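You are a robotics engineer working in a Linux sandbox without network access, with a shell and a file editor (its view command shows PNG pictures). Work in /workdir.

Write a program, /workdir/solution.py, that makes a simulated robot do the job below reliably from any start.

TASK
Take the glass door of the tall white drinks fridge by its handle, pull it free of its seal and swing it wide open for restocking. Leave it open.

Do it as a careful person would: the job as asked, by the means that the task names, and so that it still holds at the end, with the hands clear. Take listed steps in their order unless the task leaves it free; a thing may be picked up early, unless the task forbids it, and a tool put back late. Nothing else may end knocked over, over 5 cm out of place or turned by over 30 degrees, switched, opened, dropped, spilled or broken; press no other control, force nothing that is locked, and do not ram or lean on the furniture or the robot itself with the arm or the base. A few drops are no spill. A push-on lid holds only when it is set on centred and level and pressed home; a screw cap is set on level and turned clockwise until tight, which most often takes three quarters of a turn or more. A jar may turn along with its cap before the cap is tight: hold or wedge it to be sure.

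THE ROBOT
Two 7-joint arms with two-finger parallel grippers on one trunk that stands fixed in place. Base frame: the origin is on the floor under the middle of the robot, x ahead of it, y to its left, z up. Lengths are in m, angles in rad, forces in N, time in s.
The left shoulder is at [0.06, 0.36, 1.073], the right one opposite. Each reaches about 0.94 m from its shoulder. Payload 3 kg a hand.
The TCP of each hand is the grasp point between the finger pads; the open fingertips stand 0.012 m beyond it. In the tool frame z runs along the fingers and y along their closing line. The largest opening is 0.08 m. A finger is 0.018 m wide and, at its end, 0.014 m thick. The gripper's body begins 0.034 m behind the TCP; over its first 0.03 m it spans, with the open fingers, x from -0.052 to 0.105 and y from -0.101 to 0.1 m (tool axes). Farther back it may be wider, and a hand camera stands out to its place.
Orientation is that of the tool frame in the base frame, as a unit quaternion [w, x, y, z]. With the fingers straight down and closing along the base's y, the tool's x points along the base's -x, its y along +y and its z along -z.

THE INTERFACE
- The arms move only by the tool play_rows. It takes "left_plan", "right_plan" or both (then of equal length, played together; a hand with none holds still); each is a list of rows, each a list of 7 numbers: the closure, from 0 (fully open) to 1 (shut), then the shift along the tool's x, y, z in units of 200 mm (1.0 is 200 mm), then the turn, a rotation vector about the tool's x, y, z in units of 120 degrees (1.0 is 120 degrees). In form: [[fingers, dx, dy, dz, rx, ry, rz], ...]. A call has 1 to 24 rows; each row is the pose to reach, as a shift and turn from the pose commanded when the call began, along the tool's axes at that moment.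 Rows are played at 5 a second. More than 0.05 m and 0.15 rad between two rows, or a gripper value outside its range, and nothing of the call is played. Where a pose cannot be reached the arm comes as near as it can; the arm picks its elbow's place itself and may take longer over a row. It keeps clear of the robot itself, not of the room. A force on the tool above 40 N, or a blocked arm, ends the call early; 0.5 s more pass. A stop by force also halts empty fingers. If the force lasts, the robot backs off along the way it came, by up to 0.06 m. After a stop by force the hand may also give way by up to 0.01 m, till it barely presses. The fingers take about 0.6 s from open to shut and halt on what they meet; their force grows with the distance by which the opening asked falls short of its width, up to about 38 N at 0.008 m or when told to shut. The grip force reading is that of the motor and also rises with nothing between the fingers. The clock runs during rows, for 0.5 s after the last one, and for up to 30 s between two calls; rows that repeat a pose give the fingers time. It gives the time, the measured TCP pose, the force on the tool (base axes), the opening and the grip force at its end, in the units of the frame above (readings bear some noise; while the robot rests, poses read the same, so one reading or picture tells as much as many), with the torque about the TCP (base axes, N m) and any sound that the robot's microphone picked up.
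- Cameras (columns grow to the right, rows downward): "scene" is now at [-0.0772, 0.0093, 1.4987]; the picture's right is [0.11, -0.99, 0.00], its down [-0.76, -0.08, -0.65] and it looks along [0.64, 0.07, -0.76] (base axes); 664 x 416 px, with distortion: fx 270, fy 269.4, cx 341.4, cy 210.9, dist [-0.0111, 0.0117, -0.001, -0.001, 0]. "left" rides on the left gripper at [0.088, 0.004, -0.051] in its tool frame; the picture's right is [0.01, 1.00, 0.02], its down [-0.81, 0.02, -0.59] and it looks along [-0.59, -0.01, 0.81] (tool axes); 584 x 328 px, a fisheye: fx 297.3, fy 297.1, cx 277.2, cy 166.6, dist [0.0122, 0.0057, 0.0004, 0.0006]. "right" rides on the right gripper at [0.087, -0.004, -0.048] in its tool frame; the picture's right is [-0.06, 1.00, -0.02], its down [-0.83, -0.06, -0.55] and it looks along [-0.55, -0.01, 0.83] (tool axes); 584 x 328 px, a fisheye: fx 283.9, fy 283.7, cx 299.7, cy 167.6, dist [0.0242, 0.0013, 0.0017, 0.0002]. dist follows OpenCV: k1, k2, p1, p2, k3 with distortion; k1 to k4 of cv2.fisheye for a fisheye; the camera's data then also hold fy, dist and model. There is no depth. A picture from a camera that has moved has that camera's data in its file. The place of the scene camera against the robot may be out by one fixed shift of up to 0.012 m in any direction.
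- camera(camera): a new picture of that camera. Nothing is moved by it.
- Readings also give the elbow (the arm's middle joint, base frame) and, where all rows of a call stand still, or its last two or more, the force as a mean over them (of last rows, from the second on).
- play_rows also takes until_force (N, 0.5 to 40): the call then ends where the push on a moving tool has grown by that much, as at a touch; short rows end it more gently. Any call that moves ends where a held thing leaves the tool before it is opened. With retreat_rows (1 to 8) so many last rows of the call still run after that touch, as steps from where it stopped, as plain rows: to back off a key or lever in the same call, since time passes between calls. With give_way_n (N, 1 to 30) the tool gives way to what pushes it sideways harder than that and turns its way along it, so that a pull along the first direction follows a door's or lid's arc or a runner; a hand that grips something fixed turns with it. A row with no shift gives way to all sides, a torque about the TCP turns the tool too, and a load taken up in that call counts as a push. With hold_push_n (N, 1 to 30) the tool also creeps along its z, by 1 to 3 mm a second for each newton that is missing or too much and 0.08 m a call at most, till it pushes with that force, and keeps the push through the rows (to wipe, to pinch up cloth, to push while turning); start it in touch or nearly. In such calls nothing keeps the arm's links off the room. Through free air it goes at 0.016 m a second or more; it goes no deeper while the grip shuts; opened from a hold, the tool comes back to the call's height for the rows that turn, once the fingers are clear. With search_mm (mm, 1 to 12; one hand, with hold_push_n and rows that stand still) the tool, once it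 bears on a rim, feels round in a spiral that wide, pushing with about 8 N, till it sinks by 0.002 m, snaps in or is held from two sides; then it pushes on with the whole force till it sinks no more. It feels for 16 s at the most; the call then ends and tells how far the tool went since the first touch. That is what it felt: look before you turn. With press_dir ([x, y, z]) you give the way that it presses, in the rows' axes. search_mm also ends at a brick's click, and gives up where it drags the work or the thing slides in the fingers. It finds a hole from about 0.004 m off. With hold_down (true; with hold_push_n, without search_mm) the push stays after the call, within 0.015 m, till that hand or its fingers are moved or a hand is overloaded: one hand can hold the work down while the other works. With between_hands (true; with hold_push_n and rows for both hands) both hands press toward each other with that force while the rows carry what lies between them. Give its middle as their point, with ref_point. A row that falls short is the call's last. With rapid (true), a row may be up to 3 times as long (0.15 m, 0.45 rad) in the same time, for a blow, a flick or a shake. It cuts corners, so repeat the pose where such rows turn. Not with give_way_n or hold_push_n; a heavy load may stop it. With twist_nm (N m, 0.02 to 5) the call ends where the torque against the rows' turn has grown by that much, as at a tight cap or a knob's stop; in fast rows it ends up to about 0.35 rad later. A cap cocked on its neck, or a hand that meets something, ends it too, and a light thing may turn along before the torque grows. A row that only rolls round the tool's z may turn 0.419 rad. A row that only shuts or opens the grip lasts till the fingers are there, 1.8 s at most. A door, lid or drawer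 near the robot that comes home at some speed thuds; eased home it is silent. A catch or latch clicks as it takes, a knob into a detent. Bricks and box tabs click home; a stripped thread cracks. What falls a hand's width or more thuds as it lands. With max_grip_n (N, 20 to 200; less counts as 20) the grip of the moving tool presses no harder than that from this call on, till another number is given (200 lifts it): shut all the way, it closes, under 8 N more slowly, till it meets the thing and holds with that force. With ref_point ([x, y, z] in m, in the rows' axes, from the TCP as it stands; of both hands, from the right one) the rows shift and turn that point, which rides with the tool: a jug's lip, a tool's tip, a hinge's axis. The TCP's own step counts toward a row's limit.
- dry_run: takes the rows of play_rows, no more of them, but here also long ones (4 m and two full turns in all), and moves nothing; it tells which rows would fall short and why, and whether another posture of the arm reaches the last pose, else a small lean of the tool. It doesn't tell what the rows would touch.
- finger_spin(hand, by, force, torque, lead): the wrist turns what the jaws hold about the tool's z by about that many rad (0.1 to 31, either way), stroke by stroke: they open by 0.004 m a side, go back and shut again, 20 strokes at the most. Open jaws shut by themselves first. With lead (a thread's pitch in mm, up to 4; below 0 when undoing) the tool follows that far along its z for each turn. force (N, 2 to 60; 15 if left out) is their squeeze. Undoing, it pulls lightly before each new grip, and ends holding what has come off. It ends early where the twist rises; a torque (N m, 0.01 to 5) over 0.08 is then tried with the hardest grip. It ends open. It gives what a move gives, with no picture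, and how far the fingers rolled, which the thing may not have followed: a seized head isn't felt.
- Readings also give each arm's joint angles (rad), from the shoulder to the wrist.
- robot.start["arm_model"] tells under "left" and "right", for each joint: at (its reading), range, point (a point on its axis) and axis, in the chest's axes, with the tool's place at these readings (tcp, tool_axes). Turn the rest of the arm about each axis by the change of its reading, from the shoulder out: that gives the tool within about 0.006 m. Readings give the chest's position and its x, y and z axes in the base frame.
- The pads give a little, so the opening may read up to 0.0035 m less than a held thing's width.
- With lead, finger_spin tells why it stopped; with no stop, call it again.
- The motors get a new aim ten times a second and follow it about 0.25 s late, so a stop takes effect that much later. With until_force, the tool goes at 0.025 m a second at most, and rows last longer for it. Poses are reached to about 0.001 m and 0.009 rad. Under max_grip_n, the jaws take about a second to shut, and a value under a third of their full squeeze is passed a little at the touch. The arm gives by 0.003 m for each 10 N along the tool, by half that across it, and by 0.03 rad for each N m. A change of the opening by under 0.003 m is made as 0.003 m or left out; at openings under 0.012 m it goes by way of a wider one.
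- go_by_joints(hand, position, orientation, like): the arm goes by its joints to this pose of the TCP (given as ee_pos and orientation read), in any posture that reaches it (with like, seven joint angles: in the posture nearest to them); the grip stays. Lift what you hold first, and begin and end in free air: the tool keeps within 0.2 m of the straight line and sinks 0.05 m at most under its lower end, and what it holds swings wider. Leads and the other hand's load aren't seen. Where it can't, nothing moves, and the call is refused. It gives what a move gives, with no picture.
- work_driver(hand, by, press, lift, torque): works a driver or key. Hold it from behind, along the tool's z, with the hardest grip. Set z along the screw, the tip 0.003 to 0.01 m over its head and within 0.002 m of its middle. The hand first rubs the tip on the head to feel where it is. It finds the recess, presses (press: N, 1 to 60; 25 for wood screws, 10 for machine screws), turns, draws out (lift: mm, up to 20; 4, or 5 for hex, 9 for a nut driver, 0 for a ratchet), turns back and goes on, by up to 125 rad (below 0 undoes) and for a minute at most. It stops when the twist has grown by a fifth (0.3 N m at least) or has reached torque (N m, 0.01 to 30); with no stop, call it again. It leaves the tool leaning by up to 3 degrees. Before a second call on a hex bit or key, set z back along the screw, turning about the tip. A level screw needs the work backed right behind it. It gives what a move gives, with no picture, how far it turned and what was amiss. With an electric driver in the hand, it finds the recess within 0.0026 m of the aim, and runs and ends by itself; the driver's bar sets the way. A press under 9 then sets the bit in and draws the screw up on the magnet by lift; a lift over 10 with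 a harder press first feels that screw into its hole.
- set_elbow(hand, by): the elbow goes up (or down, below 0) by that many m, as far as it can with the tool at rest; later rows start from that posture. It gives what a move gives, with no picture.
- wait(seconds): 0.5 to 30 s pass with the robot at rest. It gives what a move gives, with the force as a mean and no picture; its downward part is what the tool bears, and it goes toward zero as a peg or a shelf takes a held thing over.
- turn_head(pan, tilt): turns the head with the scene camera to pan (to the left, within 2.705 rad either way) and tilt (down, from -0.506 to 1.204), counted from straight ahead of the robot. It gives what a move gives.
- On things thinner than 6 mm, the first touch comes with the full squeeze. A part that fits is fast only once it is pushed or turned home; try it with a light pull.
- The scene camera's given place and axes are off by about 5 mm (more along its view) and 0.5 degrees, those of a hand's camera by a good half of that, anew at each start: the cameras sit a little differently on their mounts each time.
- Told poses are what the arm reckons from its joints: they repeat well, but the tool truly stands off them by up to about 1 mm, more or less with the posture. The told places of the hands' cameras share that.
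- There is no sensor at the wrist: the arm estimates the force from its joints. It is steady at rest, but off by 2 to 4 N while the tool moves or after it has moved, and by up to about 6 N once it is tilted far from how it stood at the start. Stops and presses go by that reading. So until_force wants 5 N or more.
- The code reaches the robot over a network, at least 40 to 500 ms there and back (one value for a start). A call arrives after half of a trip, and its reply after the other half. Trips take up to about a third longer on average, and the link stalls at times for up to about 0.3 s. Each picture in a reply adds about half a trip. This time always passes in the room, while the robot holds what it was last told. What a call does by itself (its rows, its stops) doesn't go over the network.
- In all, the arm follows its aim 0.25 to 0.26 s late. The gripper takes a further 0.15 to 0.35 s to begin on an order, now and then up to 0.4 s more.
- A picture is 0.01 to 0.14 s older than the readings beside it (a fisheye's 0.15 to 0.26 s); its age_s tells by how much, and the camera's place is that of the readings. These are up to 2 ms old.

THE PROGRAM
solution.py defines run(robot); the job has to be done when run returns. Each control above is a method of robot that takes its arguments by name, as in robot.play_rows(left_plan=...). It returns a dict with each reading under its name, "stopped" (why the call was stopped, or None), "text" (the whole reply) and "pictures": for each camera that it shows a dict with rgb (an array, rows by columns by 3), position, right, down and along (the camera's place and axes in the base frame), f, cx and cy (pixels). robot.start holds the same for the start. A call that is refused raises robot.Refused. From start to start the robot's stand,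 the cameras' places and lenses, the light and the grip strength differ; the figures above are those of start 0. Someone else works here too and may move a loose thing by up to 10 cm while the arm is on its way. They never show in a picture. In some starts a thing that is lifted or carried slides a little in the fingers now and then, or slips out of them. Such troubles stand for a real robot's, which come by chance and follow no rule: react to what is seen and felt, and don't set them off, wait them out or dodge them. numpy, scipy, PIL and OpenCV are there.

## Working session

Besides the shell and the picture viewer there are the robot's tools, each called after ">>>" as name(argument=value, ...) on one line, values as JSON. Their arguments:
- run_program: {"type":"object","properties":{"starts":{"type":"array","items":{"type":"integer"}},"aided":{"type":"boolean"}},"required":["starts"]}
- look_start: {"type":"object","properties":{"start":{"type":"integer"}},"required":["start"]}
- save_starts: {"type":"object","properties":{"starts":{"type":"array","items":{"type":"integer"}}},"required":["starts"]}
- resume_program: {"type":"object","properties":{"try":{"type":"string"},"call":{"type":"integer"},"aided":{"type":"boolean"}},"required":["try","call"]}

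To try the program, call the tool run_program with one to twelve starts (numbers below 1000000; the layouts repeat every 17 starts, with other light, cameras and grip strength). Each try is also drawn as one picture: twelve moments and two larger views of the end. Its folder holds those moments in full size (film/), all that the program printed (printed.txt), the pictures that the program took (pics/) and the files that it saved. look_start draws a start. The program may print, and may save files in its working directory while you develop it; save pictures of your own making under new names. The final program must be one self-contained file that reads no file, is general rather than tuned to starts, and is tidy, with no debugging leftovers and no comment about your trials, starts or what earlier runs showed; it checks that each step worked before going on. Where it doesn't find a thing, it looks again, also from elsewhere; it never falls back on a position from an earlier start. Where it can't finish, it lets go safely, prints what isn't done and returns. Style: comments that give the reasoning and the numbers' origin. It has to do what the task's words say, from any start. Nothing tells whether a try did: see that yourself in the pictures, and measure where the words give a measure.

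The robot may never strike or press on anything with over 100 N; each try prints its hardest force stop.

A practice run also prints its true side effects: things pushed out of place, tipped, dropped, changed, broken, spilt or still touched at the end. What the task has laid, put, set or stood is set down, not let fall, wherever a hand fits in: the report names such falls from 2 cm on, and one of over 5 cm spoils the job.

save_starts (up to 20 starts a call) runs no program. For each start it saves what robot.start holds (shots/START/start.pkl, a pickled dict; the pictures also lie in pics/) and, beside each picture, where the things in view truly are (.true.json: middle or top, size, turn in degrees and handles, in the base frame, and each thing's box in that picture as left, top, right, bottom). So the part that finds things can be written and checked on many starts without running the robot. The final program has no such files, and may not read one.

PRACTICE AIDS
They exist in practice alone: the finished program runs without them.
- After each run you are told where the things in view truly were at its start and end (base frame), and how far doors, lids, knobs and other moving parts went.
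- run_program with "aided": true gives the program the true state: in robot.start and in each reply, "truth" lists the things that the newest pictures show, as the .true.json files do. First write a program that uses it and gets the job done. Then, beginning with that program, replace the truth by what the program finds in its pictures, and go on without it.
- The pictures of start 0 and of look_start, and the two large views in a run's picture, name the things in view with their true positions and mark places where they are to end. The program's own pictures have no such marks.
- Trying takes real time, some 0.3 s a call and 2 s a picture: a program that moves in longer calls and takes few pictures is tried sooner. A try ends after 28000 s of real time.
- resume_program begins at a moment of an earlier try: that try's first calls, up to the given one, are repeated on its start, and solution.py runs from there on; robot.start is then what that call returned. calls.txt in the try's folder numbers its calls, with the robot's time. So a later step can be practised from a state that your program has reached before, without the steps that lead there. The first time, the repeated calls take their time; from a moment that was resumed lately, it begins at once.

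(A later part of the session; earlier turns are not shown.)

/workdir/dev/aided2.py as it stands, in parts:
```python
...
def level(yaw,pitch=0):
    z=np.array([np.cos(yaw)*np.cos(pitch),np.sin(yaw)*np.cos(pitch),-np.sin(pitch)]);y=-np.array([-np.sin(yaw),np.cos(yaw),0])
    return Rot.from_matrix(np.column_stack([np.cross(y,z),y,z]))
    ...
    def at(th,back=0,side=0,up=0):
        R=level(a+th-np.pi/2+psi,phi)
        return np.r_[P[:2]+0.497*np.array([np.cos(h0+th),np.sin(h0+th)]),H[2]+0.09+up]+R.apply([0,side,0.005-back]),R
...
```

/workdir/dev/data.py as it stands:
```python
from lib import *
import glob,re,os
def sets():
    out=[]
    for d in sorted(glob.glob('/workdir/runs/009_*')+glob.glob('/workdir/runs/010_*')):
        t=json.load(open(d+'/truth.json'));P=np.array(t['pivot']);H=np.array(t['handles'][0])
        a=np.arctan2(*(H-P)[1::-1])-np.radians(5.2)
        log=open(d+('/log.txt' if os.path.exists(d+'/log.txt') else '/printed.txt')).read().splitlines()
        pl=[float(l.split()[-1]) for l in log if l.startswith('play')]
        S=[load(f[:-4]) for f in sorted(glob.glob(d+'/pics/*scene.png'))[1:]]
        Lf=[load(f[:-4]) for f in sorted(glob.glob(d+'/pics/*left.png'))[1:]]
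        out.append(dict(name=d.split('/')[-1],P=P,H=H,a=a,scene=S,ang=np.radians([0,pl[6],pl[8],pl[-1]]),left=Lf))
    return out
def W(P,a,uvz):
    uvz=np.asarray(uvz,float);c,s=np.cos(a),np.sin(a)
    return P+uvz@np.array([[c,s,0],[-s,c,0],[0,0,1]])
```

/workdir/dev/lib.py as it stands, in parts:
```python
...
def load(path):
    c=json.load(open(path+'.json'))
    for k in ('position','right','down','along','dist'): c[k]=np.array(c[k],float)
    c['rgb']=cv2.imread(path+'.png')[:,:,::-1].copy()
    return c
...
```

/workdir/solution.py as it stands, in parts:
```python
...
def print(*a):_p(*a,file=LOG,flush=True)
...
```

Create /workdir/dev/final.py:
```python
"""Open the glass door of the drinks fridge by its handle and leave it wide open.

The door is hinged on its right and swings toward the robot, so the right arm
is first parked out of its sweep. The head camera finds the door by its blue
banner and the left hand's camera pins down the handle's bar. The left hand
grips the bar, breaks the seal and leads the door round its hinge until the
door's edge is just short of the robot's own base plate, which is as wide as
it can go. Then it lets go, and a last look checks that the door stands open.

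Lengths are in m, angles in rad and forces in N; places are in the base frame
unless they are said to be in the door's.
"""
import cv2
import numpy as np
from scipy.ndimage import map_coordinates
from scipy.optimize import least_squares
from scipy.spatial.transform import Rotation

DEG = np.pi / 180

# The door's build, measured by triangulation in the cameras' pictures. Its
# frame has the origin on the floor under the hinge, u along the door to the
# free edge, v out of its front face and z up.
DOOR_WIDTH = 0.522
BANNER = np.array([[0.470, -0.0035, 1.4754],    # corners, clockwise from the
                   [0.041, -0.0045, 1.4754],    # top left as seen from in front
                   [0.041, -0.0045, 1.3907],
                   [0.470, -0.0035, 1.3907]])
BAR = np.array([0.495, 0.045, 0.960])   # middle of the upright bar, 0.32 long
BAR_RADIUS = 0.009
STILE_EDGE = np.array([0.469, -0.002, 0.960])   # where the frame meets the glass
BAR_REACH = np.hypot(BAR[0], BAR[1])
BAR_BEARING = np.arctan2(BAR[1], BAR[0])
FULL_TURN = 100 * DEG    # 5 degrees short of the hinge's stop
WIDE_TURN = 70 * DEG     # two thirds of the hinge's travel; less is not "wide"

# The plate that carries the arms ends this far ahead of the origin. The door
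# stops PLATE_GAP short of it: the 0.005 by which the hand's camera may
# misjudge how deep the bar sits in the fingers, and a little air.
PLATE_FRONT = 0.162
PLATE_GAP = 0.007

# The grip. Tipped down and turned toward the door's free edge, with its camera
# on top, the hand follows the whole arc with the wrist inside its range and
# ends between the mast and the door.
GRIP_PITCH = 20 * DEG
GRIP_SKEW = 18 * DEG
GRIP_RISE = 0.095    # over the bar's middle: the camera clears the bar's top,
#                      and the fingers stay 0.03 under its upper post
GRIP_DEPTH = 0.005   # TCP past the bar's axis, so that a pull has pad to spare
OPEN, READY, SHUT = 0.0, 0.2, 1.0   # closures; READY leaves 0.023 beside the bar
#                                     and keeps the nearer finger off the glass
CLEAR = 0.045        # backed off by this, the fingertips are 0.02 from the bar

# The force reading is off by up to 6 N, and the hinge drags with about 3 N.
GIVE_WAY_N = 8
TOUCH_N = 12

# Postures (joint angles). Folded, the right hand stays within 0.25 of its
# shoulder's axis, so the arm can turn past whatever stands before the plate.
RIGHT_FOLDED = [-1.2, 0.0, 2.6, 0.0, 1.74, 0.0]     # without the first joint
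RIGHT_PARKED = [-1.75, 0.3, 0.0, 1.6, 0.0, 1.24, 0.0]   # out to the right, high
LEFT_READY = [-1.8, 0.92, 1.95, 2.55, -2.3, 0.7, -1.6]  # elbow out, camera on top
# The left hand ends over the plate, midway between door, mast and right arm.
LEFT_REST = (np.array([0.03, -0.13, 1.08]), 50 * DEG, 55 * DEG)  # place, yaw, pitch

# Head (pan, tilt): the banner hangs a little under the head's own height.
HEAD_VIEWS = [(-0.25, 0.3), (-0.55, 0.2), (0.1, 0.35), (-0.95, 0.3), (0.6, 0.3)]
# Hand (back, right, up) from the grip. The bearings to the bar lie some 60
# degrees apart, which fixes its depth as well as its side. The first three
# views usually settle it; the others are for a doubtful match.
HAND_VIEWS = [(0.13, -0.12, 0.04), (0.15, 0.09, 0.04), (0.09, 0.0, 0.02),
              (0.11, -0.05, 0.02), (0.12, 0.11, 0.03), (0.11, 0.04, 0.01)]
MAX_GRIPS = 5


class NotDone(Exception):
    """A step failed in a way that trying again will not mend."""


def about_z(angle):
    return Rotation.from_euler("z", angle)


def bearing(vector):
    return np.arctan2(vector[..., 1], vector[..., 0])


def level_length(vector):
    return np.hypot(vector[..., 0], vector[..., 1])


class Door:
    """A pose of the door: the foot of its hinge and the bearing of its u axis."""

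    def __init__(self, hinge, yaw):
        self.hinge, self.yaw = np.array(hinge, float), float(yaw)
        self.bar = self.place(BAR)

    def place(self, local):
        return self.hinge + about_z(self.yaw).apply(local)

    def turned(self, angle):
        return Door(self.hinge, self.yaw + angle)

    def with_bar_at(self, point):
        """The door shifted level so that its bar passes through the point."""
        return Door(self.hinge + np.append(point[:2] - self.bar[:2], 0), self.yaw)

    def room_to_turn(self, shut_yaw):
        """The turn that is left before the robot's plate or the hinge's stop."""
        cosine = (PLATE_FRONT + PLATE_GAP - self.hinge[0]) / DOOR_WIDTH
        return min(np.arccos(np.clip(cosine, -1, 1)), shut_yaw + FULL_TURN) - self.yaw


# ---------------------------------------------------------------- cameras

def camera_axes(picture):
    return np.array([picture["right"], picture["down"], picture["along"]], float)


def project(picture, points):
    """Pixels (column, row) of points, by OpenCV's lens models."""
    x, y, z = np.moveaxis((points - picture["position"]) @ camera_axes(picture).T, -1, 0)
    k = picture.get("dist", np.zeros(5))
    if picture.get("model") == "fisheye":
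        r = np.hypot(x, y) + 1e-12
        t = np.arctan2(r, z)
        scale = t * (1 + k[0] * t**2 + k[1] * t**4 + k[2] * t**6 + k[3] * t**8) / r
        x, y = x * scale, y * scale
    else:
        a, b = x / np.maximum(z, 1e-3), y / np.maximum(z, 1e-3)
        r2 = a * a + b * b
        scale = 1 + k[0] * r2 + k[1] * r2**2 + k[4] * r2**3
        x = a * scale + 2 * k[2] * a * b + k[3] * (r2 + 2 * a * a)
        y = b * scale + 2 * k[3] * a * b + k[2] * (r2 + 2 * b * b)
    return np.stack([picture["f"] * x + picture["cx"],
                     picture.get("fy", picture["f"]) * y + picture["cy"]], -1)


def sight_lines(picture, pixels):
    """Unit vectors through pixels of the head camera.

    Its lens distorts so little that feeding the miss back settles in a few rounds.
    """
    right, down, along = camera_axes(picture)
    lines = np.tile(along, (len(pixels), 1))
    for _ in range(12):
        miss = (pixels - project(picture, picture["position"] + lines)) / picture["f"]
        lines += miss @ np.array([right, down])
    return lines / np.linalg.norm(lines, axis=1, keepdims=True)


def sample(image, pixels, order=1):
    return map_coordinates(image, [pixels[..., 1], pixels[..., 0]], order=order, mode="nearest")


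def smooth_channels(picture):
    """Red, green and blue, blurred just enough to calm the grain."""
    return cv2.split(cv2.GaussianBlur(np.asarray(picture["rgb"], np.float32), (0, 0), 0.8))


# ---------------------------------------------------------------- the banner

def blue_quadrangles(picture):
    """Corners, in BANNER's order, of the largest blue patches."""
    red, green, blue = smooth_channels(picture)
    # The banner's blue is about three times its red, the white frame's about
    # equal to it. The other two limits allow for a strong colour cast.
    for ratio in (1.7, 2.1, 1.45):
        mask = (blue > ratio * red) & (blue > 1.25 * green) & (blue > 30)
        mask = cv2.morphologyEx(mask.astype(np.uint8), cv2.MORPH_OPEN, np.ones((2, 2)))
        patches = cv2.findContours(mask, cv2.RETR_EXTERNAL, cv2.CHAIN_APPROX_SIMPLE)[0]
        hulls = sorted(map(cv2.convexHull, patches), key=cv2.contourArea, reverse=True)
        for hull in hulls[:4]:
            if cv2.contourArea(hull) < 500:    # the banner at twice the arm's reach
                break
            corners = cv2.approxPolyDP(hull, 0.025 * cv2.arcLength(hull, True), True)[:, 0]
            if len(corners) == 4:
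                corners = corners[np.argsort(corners[:, 0])].astype(float)
                left, right = (end[np.argsort(end[:, 1])] for end in (corners[:2], corners[2:]))
                if min(left[1, 1] - left[0, 1], right[1, 1] - right[0, 1]) > 8:
                    yield np.array([left[0], right[0], right[1], left[1]])


def outline_lines(picture, corners):
    """For each side, sight lines to where the blue ends, to a tenth of a pixel."""
    red, _, blue = smooth_channels(picture)
    across = np.arange(-4, 4.01, 0.1)
    sides = []
    for start, end in zip(corners, np.roll(corners, -1, axis=0)):
        length = np.linalg.norm(end - start)
        along = (end - start) / length
        outward = np.array([along[1], -along[0]])
        # Blur rounds the corners, so three pixels at either end are left out.
        feet = start + np.linspace(3, length - 3, int(length))[:, None] * along
        scans = sample(blue - red, feet[:, None] + across[:, None] * outward, order=3)
        steepest = across[np.gradient(scans, axis=1).argmin(axis=1)]
        sides.append(sight_lines(picture, feet + steepest[:, None] * outward))
    return sides


def fit_banner(picture, corners):
    """The door whose banner has this outline, or None if the patch is something else."""
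    eye = np.array(picture["position"], float)
    # A first guess: each upright side is as far away as its known height says.
    lines = sight_lines(picture, corners)
    lines /= level_length(lines)[:, None]
    height = BANNER[0, 2] - BANNER[3, 2]
    top_left = eye + lines[0] * height / (lines[0, 2] - lines[3, 2])
    top_right = eye + lines[1] * height / (lines[1, 2] - lines[2, 2])
    yaw = bearing(top_left - top_right)
    guess = [*(top_right - about_z(yaw).apply(BANNER[1])), yaw, 0.0]
    sides = outline_lines(picture, corners)

    def misses(state):
        # The camera's roll is fitted too: at eye height, half a degree of it
        # would pass for four degrees of the door's yaw.
        roll = Rotation.from_rotvec(state[4] * camera_axes(picture)[2])
        model = roll.apply(Door(state[:3], state[3]).place(BANNER) - eye)
        normals = np.cross(model, np.roll(model, -1, axis=0))
        normals /= np.linalg.norm(normals, axis=1, keepdims=True)
        return picture["f"] * np.concatenate([s @ n for s, n in zip(sides, normals)])

    fit = least_squares(misses, guess, loss="soft_l1", f_scale=0.4)
    # The true banner fits to a pixel, and puts the fridge on the floor with the
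    # camera nearly level.
    if np.mean(np.abs(fit.fun) < 1) > 0.85 and abs(fit.x[2]) < 0.05 and abs(fit.x[4]) < 3 * DEG:
        return Door(fit.x[:3], fit.x[3])
    return None


def door_in(picture):
    """The door's pose by a picture of the head camera, or None."""
    fits = (fit_banner(picture, corners) for corners in blue_quadrangles(picture))
    return next((door for door in fits if door is not None), None)


def turn_in(picture, seen_shut):
    """How far the door has turned since the head camera saw it shut, or None.

    With the hinge known, every angle can be tried, so it does no harm if blue
    bottles show next to the banner or an arm hides a part of it.
    """
    red, _, blue = smooth_channels(picture)
    blueness = (blue - red) / (blue + red + 20)
    inward = 0.003 * np.array([[-1, 0, -1], [1, 0, -1], [1, 0, 1], [-1, 0, 1]])  # 1 to 3 px
    turns = np.arange(-5, 110, 0.2) * DEG

    def mean_on(corners):
        ring = np.linspace(corners, np.roll(corners, -1, axis=0), 40).reshape(-1, 3)
        points = np.array([seen_shut.turned(turn).place(ring) for turn in turns])
        return sample(blueness, project(picture, points)).mean(axis=1)

    contrast = mean_on(BANNER + inward) - mean_on(BANNER - inward)
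    # A sharp outline steps by 0.4; one blurred and half hidden still makes 0.1.
    return turns[contrast.argmax()] if contrast.max() > 0.1 else None


def look_around(robot, find):
    """Turn the head from view to view until find(picture) gives something."""
    for pan, tilt in HEAD_VIEWS:
        robot.turn_head(pan=pan, tilt=tilt)
        robot.wait(seconds=0.5)    # pictures lag, so the head must have come to rest
        found = find(robot.camera(camera="scene")["pictures"]["scene"])
        if found is not None:
            return found
    raise NotDone("the head camera cannot find the fridge's door")


# ---------------------------------------------------------------- the bar

def upright_edges(picture, bar):
    """Bearings round the bar, and the log strength of upright edges at each.

    The grey bar hardly stands out from the frame, so the picture is unwrapped
    until upright lines are columns and is then summed along the bar. The median
    over six bands drops the edges of bottles and chairs, which are short.
    """
    eye = np.array(picture["position"], float)
    bearings = bearing(bar - eye) + np.linspace(-0.6, 0.6, 241)    # about a pixel each
    angle, z = np.meshgrid(bearings, bar[2] + np.linspace(-0.12, 0.12, 120))  # between the posts
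    reach = level_length(bar - eye)
    points = np.stack([eye[0] + reach * np.cos(angle), eye[1] + reach * np.sin(angle), z], -1)
    shades = np.log(np.asarray(picture["rgb"], np.float32) + 10)   # the same in any light
    strip = cv2.remap(shades, project(picture, points).astype(np.float32), None,
                      cv2.INTER_CUBIC, borderMode=cv2.BORDER_REPLICATE)
    slope = np.gradient(cv2.GaussianBlur(strip, (0, 0), 1.0), axis=1)
    bands = np.linalg.norm(slope.reshape(6, 20, -1, 3).mean(axis=1), axis=-1)
    strength = np.median(bands, axis=0)
    # Clipped, so that no single edge, glaring or missing, decides the match.
    return bearings, np.log(np.clip(strength / (np.median(strength) + 1e-6), 0.5, 10))


def match_bar(pictures, door):
    """The bar's place that suits all pictures best, its score and its lead over any other."""
    steps = np.arange(-0.045, 0.0451, 0.0005)    # twice what the head camera may be off
    dx, dy = np.meshgrid(steps, steps)
    shifts = np.column_stack([dx.ravel(), dy.ravel(), np.zeros(dx.size)])
    score = np.zeros(len(shifts))
    for picture in pictures:
        edges = upright_edges(picture, door.bar)
        to_bar = door.bar + shifts - picture["position"]
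        middle, half = bearing(to_bar), BAR_RADIUS / level_length(to_bar)
        # An edge on either side of the bar, none on it, and the frame's edge beside it.
        score += sum(np.interp(middle + side * half, *edges) for side in (-1, 1)) / 2
        score -= sum(np.interp(middle + side * half, *edges) for side in (-0.45, 0, 0.45)) / 6
        to_stile = door.place(STILE_EDGE) + shifts - picture["position"]
        score += np.interp(bearing(to_stile), *edges) / 4
    score /= len(pictures)
    best = score.argmax()
    elsewhere = level_length(shifts - shifts[best]) > BAR_RADIUS
    return door.bar + shifts[best], score[best], score[best] - score[elsewhere].max()


def look_closely(robot, arm, door):
    """The door's pose, put right by the hand's camera; None if the bar is not seen."""
    pictures = []
    for view in HAND_VIEWS:
        if not arm.move(*grip_pose(door, *view), OPEN, settle=2):
            raise NotDone("the hand met something on its way to look at the handle")
        pictures.append(robot.camera(camera=arm.side)["pictures"][arm.side])
        if len(pictures) >= 3:
            bar, score, lead = match_bar(pictures, door)
            # The scores are logs: 1 means edges about three times as strong as
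            # the clutter, and a lead of 0.2 beats the next place by a fifth.
            if score > 1 and lead > 0.2:
                break
    # A narrow lead is enough once all views are in: the approach ends at a
    # touch, and the fingers tell whether they have the bar.
    return door.with_bar_at(bar) if score > 0.8 else None


# ---------------------------------------------------------------- the arms

class Arm:
    """One arm, with the readings of its last move."""

    def __init__(self, robot, side):
        self.robot, self.side, self.reply = robot, side, robot.start

    def read(self, name):
        return np.array(self.reply[f"{self.side}_{name}"], float)

    def pose(self):
        return self.read("ee_pos"), Rotation.from_quat(np.roll(self.read("orientation"), -1))

    def play(self, poses, closure, **options):
        """Go through the poses, one a row; False if something stopped the call."""
        position, rotation = self.pose()
        rows = [[closure, *(rotation.inv().apply(p - position) / 0.2).tolist(),
                 *((rotation.inv() * r).as_rotvec() / (120 * DEG)).tolist()] for p, r in poses]
        self.reply = self.robot.play_rows(**{f"{self.side}_plan": rows}, **options)
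        return not self.reply["stopped"]

    def move(self, position, rotation, closure, step=0.04, settle=0, **options):
        """Go straight to a pose by steps of that length, then stand for settle rows."""
        start, facing = self.pose()
        turn = (facing.inv() * rotation).as_rotvec()
        count = max(np.linalg.norm(position - start) / step, np.linalg.norm(turn) / 0.12)
        count = int(np.clip(np.ceil(count), 1, 24 - settle))
        shares = np.minimum(np.arange(1, count + settle + 1) / count, 1)
        return self.play([(start + s * (position - start), facing * Rotation.from_rotvec(s * turn))
                          for s in shares], closure, **options)

    def pose_at(self, joints):
        """The tool's pose at these joint angles, by the robot's model of the arm."""
        model = self.robot.start["arm_model"][self.side]
        position = np.array(model["tcp"])
        rotation = Rotation.from_matrix(np.transpose(model["tool_axes"]))
        for i in reversed(range(7)):
            turn = Rotation.from_rotvec(np.array(model["axis"][i]) * (joints[i] - model["at"][i]))
            position = turn.apply(position - model["point"][i]) + model["point"][i]
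            rotation = turn * rotation
        chest = Rotation.from_matrix(np.transpose(self.robot.start["chest axes"]))
        return chest.apply(position) + self.robot.start["chest position"], chest * rotation

    def take_posture(self, joints, halvings=2):
        """Go to a posture by the joints; a way that is refused is tried in halves."""
        joints = np.array(joints, float)
        position, rotation = self.pose_at(joints)
        try:
            self.reply = self.robot.go_by_joints(
                hand=self.side, position=position.tolist(),
                orientation=np.roll(rotation.as_quat(), 1).tolist(), like=joints.tolist())
        except self.robot.Refused:
            if not halvings:
                raise
            self.take_posture((self.read("joint angles") + joints) / 2, halvings - 1)
            self.take_posture(joints, halvings - 1)
        if np.linalg.norm(self.read("ee_pos") - position) > 0.03:
            raise NotDone(f"the {self.side} arm was held up ({self.reply['stopped']})")

    def holds_bar(self):
        # The pads give by up to 0.0035; empty fingers shut to nothing.
        return abs(self.read("opening") - 2 * BAR_RADIUS) < 0.005

    def held_bar(self):
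        position, rotation = self.pose()
        return position - rotation.apply([0, 0, GRIP_DEPTH])


def pointing(yaw, pitch):
    """The tool pointing along yaw and down by pitch, closing level, camera on top."""
    z = np.array([np.cos(yaw) * np.cos(pitch), np.sin(yaw) * np.cos(pitch), -np.sin(pitch)])
    y = np.array([np.sin(yaw), -np.cos(yaw), 0])
    return Rotation.from_matrix(np.column_stack([np.cross(y, z), y, z]))


def grip_pose(door, back=0.0, right=0.0, up=0.0):
    """The tool's pose on the bar, or that far off it."""
    rotation = pointing(door.yaw - 90 * DEG + GRIP_SKEW, GRIP_PITCH)
    offset = rotation.apply([0, right, GRIP_DEPTH - back]) + [0, 0, GRIP_RISE + up]
    return door.bar + offset, rotation


def park(arm):
    """Draw the right hand straight in, turn it past the fridge and put it out to the side."""
    shoulder = np.add(arm.robot.start["arm_model"][arm.side]["point"][0],
                      arm.robot.start["chest position"])
    # The turn goes in two parts, so that each stays near its straight line.
    for heading in np.linspace(bearing(arm.read("ee_pos") - shoulder), RIGHT_PARKED[0], 3):
        arm.take_posture([heading, *RIGHT_FOLDED])
    arm.take_posture(RIGHT_PARKED)


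def take_hold(arm, door):
    """Put the fingers round the bar and shut them; False if they have not got it."""
    position, rotation = grip_pose(door)
    if not arm.move(*grip_pose(door, back=CLEAR), READY, step=0.02, settle=1):
        return False
    arm.move(position, rotation, READY, step=0.01, until_force=TOUCH_N)
    if np.linalg.norm(arm.read("ee_pos") - position) > GRIP_DEPTH:
        return False
    # Giving way lets the shutting fingers centre the hand on the bar.
    for _ in range(2):
        arm.play([arm.pose()] * 4, SHUT, give_way_n=GIVE_WAY_N)
        if arm.holds_bar():
            return True
    return False


def turn_about(arm, hinge, angle, per_row, **options):
    """Carry the gripping hand round the hinge; False if the call was stopped."""
    position, rotation = arm.pose()
    angles = np.linspace(0, angle, int(abs(angle) / per_row) + 2)[1:]
    return arm.play([(hinge + about_z(a).apply(position - hinge), about_z(a) * rotation)
                     for a in angles], SHUT, **options)


def door_by_feel(door, first_bar, bar):
    """The door's pose from two places that the hand has held its bar at."""
    hinge = door.hinge.copy()
    chord = (bar - first_bar)[:2]
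    length = np.linalg.norm(chord)
    # The arm is true to 0.001, so from this length on the arc tells the hinge
    # better than the camera does (0.4 degrees).
    if length > 0.15:
        leftward = np.array([-chord[1], chord[0]]) / length
        hinge[:2] = bar[:2] - chord / 2 + leftward * np.sqrt(BAR_REACH**2 - length**2 / 4)
    return Door(hinge, bearing(bar - hinge) - BAR_BEARING)


def swing(arm, door, shut_yaw):
    """Lead the held door open. Returns its last pose and whether it would not yield."""
    creep = 3 * DEG    # the last 0.025 before the plate are felt for
    first_bar = arm.held_bar()
    door = door.with_bar_at(first_bar)
    # The seal lets go with a jerk, so the first stretch is short and slow
    # (0.02 m/s). The others go at 0.07 m/s, with the grip checked after each.
    stretch, per_row = 4 * DEG, 0.5 * DEG
    while door.room_to_turn(shut_yaw) > creep + 2 * DEG:
        angle = min(stretch, door.room_to_turn(shut_yaw) - creep)
        went = turn_about(arm, door.hinge, angle, per_row, give_way_n=GIVE_WAY_N)
        if not arm.holds_bar():
            return door, False
        before, door = door, door_by_feel(door, first_bar, arm.held_bar())
        if not went or door.yaw - before.yaw < angle / 2:
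            return door, True
        stretch, per_row = 14 * DEG, 1.7 * DEG
    if not turn_about(arm, door.hinge, door.room_to_turn(shut_yaw), 0.3 * DEG,
                      until_force=TOUCH_N) and arm.holds_bar():
        turn_about(arm, door.hinge, -PLATE_GAP / DOOR_WIDTH, 0.3 * DEG)    # ease off the touch
    return door, False


def let_go(arm):
    """Open the fingers fully before backing off, so that they do not drag the door."""
    for _ in range(3):
        arm.play([arm.pose()] * 2, OPEN)
        if arm.read("opening") > 0.07:
            position, rotation = arm.pose()
            arm.move(position - rotation.apply([0, 0, CLEAR]), rotation, OPEN, step=0.015)
            return
    raise NotDone("the fingers do not open")


# ---------------------------------------------------------------- the job

def open_door(robot, arm, seen_shut):
    """Grip and swing, anew after a miss or a slip, until the door is seen at its widest."""
    shut, turn, refusals = seen_shut, 0.0, 0
    for _ in range(MAX_GRIPS):
        door = shut.turned(turn)
        # Beside a door that is well open there is no room for the side views,
        # and no need: its hinge is known from leading it that far.
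        if turn < 20 * DEG:
            door = look_closely(robot, arm, seen_shut.turned(turn))
            if door is None:
                continue
        try:
            if take_hold(arm, door):
                door, stuck = swing(arm, door, shut.yaw)
                refusals += stuck
        finally:
            let_go(arm)
        shut = Door(door.hinge, shut.yaw)
        turn = look_around(robot, lambda picture: turn_in(picture, seen_shut))
        # Two degrees are within what the camera can tell. A door that has twice
        # not yielded is locked or blocked, and is not forced.
        if shut.turned(turn).room_to_turn(shut.yaw) < 2 * DEG or refusals == 2:
            break
    if turn < WIDE_TURN:
        raise NotDone(f"the door could be opened by only {max(turn, 0) / DEG:.0f} degrees")


def run(robot):
    left = Arm(robot, "left")
    try:
        park(Arm(robot, "right"))
        left.take_posture(LEFT_READY)
        seen_shut = look_around(robot, door_in)
        open_door(robot, left, seen_shut)
        place, yaw, pitch = LEFT_REST
        if not left.move(place, pointing(yaw, pitch), OPEN, step=0.015):
            print("The hand is off the handle, but was stopped short of its resting place.")
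        turn = look_around(robot, lambda picture: turn_in(picture, seen_shut))
        if turn < WIDE_TURN:
            raise NotDone(f"the door has swung back to {turn / DEG:.0f} degrees")
        print(f"Done: the fridge's door stands open by {turn / DEG:.0f} degrees, hands clear.")
    except (NotDone, robot.Refused) as reason:
        print(f"Not done: the fridge's door is not known to stand wide open, as {reason}.")
```

```text
New file created successfully at /workdir/dev/final.py
```

```bash
cd /workdir/dev; cat > off.py <<'E'
from data import *
import final as F,time
np.set_printoptions(precision=2,suppress=True,linewidth=200)
S=sets()
def degrade(c,rng,lv):
    c=dict(c)
    if lv:
        im=cv2.GaussianBlur(c['rgb'].astype(float),(0,0),rng.uniform(0.3,1.2))*rng.uniform(0.5,1.4)*rng.uniform(0.85,1.15,3)
        c['rgb']=np.clip(im+rng.normal(0,rng.uniform(1,6),im.shape),0,255).astype(np.uint8)
    return c
for lv in (0,1,2,3):
    rng=np.random.default_rng(lv);o=[];t0=time.time()
    for s in S:
        d=F.door_in(degrade(s['scene'][0],rng,lv))
        if d is None:print('none',s['name']);continue
        tu=[F.turn_in(degrade(c,rng,lv),d) for c in s['scene']]
        if None in tu:print('noturn',s['name'],tu);continue
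        b,sc,ld=F.match_bar([degrade(c,rng,lv) for c in s['left']],d)
        o.append([np.degrees(d.yaw-s['a']),*(1000*(d.bar-s['H'])),*np.degrees(tu-s['ang']),*(1000*(b-s['H'])[:2]),sc,ld])
    o=np.array(o);print(lv,(time.time()-t0)/len(S));print(o.mean(0),o.min(0),o.max(0),sep='\n')
for n in ['006','008','010','012','014','016','018']:
    c=load('../runs/004_start0/pics/%s_scene'%n);print(n,F.door_in(c),F.turn_in(c,F.Door([0.502,-0.288,0],np.radians(51))))
E
python3 off.py
```

```text
0 0.1624695062637329
[-0.32 -0.61  0.08  0.7  -0.06 -0.09 -0.3   0.44  0.86 -0.14  2.32  0.81]
[ -0.96 -11.88 -11.77  -8.23  -0.2   -0.3   -0.8   -0.4   -4.82  -3.64   1.97   0.27]
[ 0.37 14.01 12.81  7.03  0.2   0.2   0.    1.4   4.01  3.31  2.6   1.18]
none 010_start16
1 0.2633614242076874
[-0.19  0.91 -0.42  0.26 -0.11 -0.11 -0.17  0.35  0.71 -0.05  2.07  0.74]
[ -1.03 -13.11 -13.59  -8.43  -0.6   -0.4   -0.9   -2.2   -4.93  -3.09   1.64   0.25]
[ 0.43 19.83 13.15  7.92  0.2   0.3   0.7   2.9   3.33  3.61  2.42  1.05]
none 010_start8
2 0.27375800907611847
[-0.37 -1.36  0.78  0.65 -0.09 -0.14 -0.4   0.33  0.37  0.21  2.    0.68]
[ -1.57 -13.18 -11.39  -7.43  -0.4   -0.4   -1.6   -0.9   -5.18  -2.73   1.66   0.17]
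[ 0.68 12.86 12.94  6.33  0.4   0.3   0.2   1.4   3.23  3.44  2.38  1.02]
3 0.2938975542783737
[-0.33 -0.73  0.06  0.74 -0.12 -0.12 -0.36  0.51  0.61  0.06  2.07  0.71]
[ -1.58 -15.14 -12.74  -6.36  -0.4   -0.4   -1.6   -0.8   -5.14  -2.99   1.67   0.36]
[ 0.44 15.59 12.77  6.98  0.2   0.2   0.4   2.6   3.44  3.77  2.48  1.12]
006 None 0.024434609527920714
008 None None
010 None None
012 None None
014 None None
016 None None
018 None None
```

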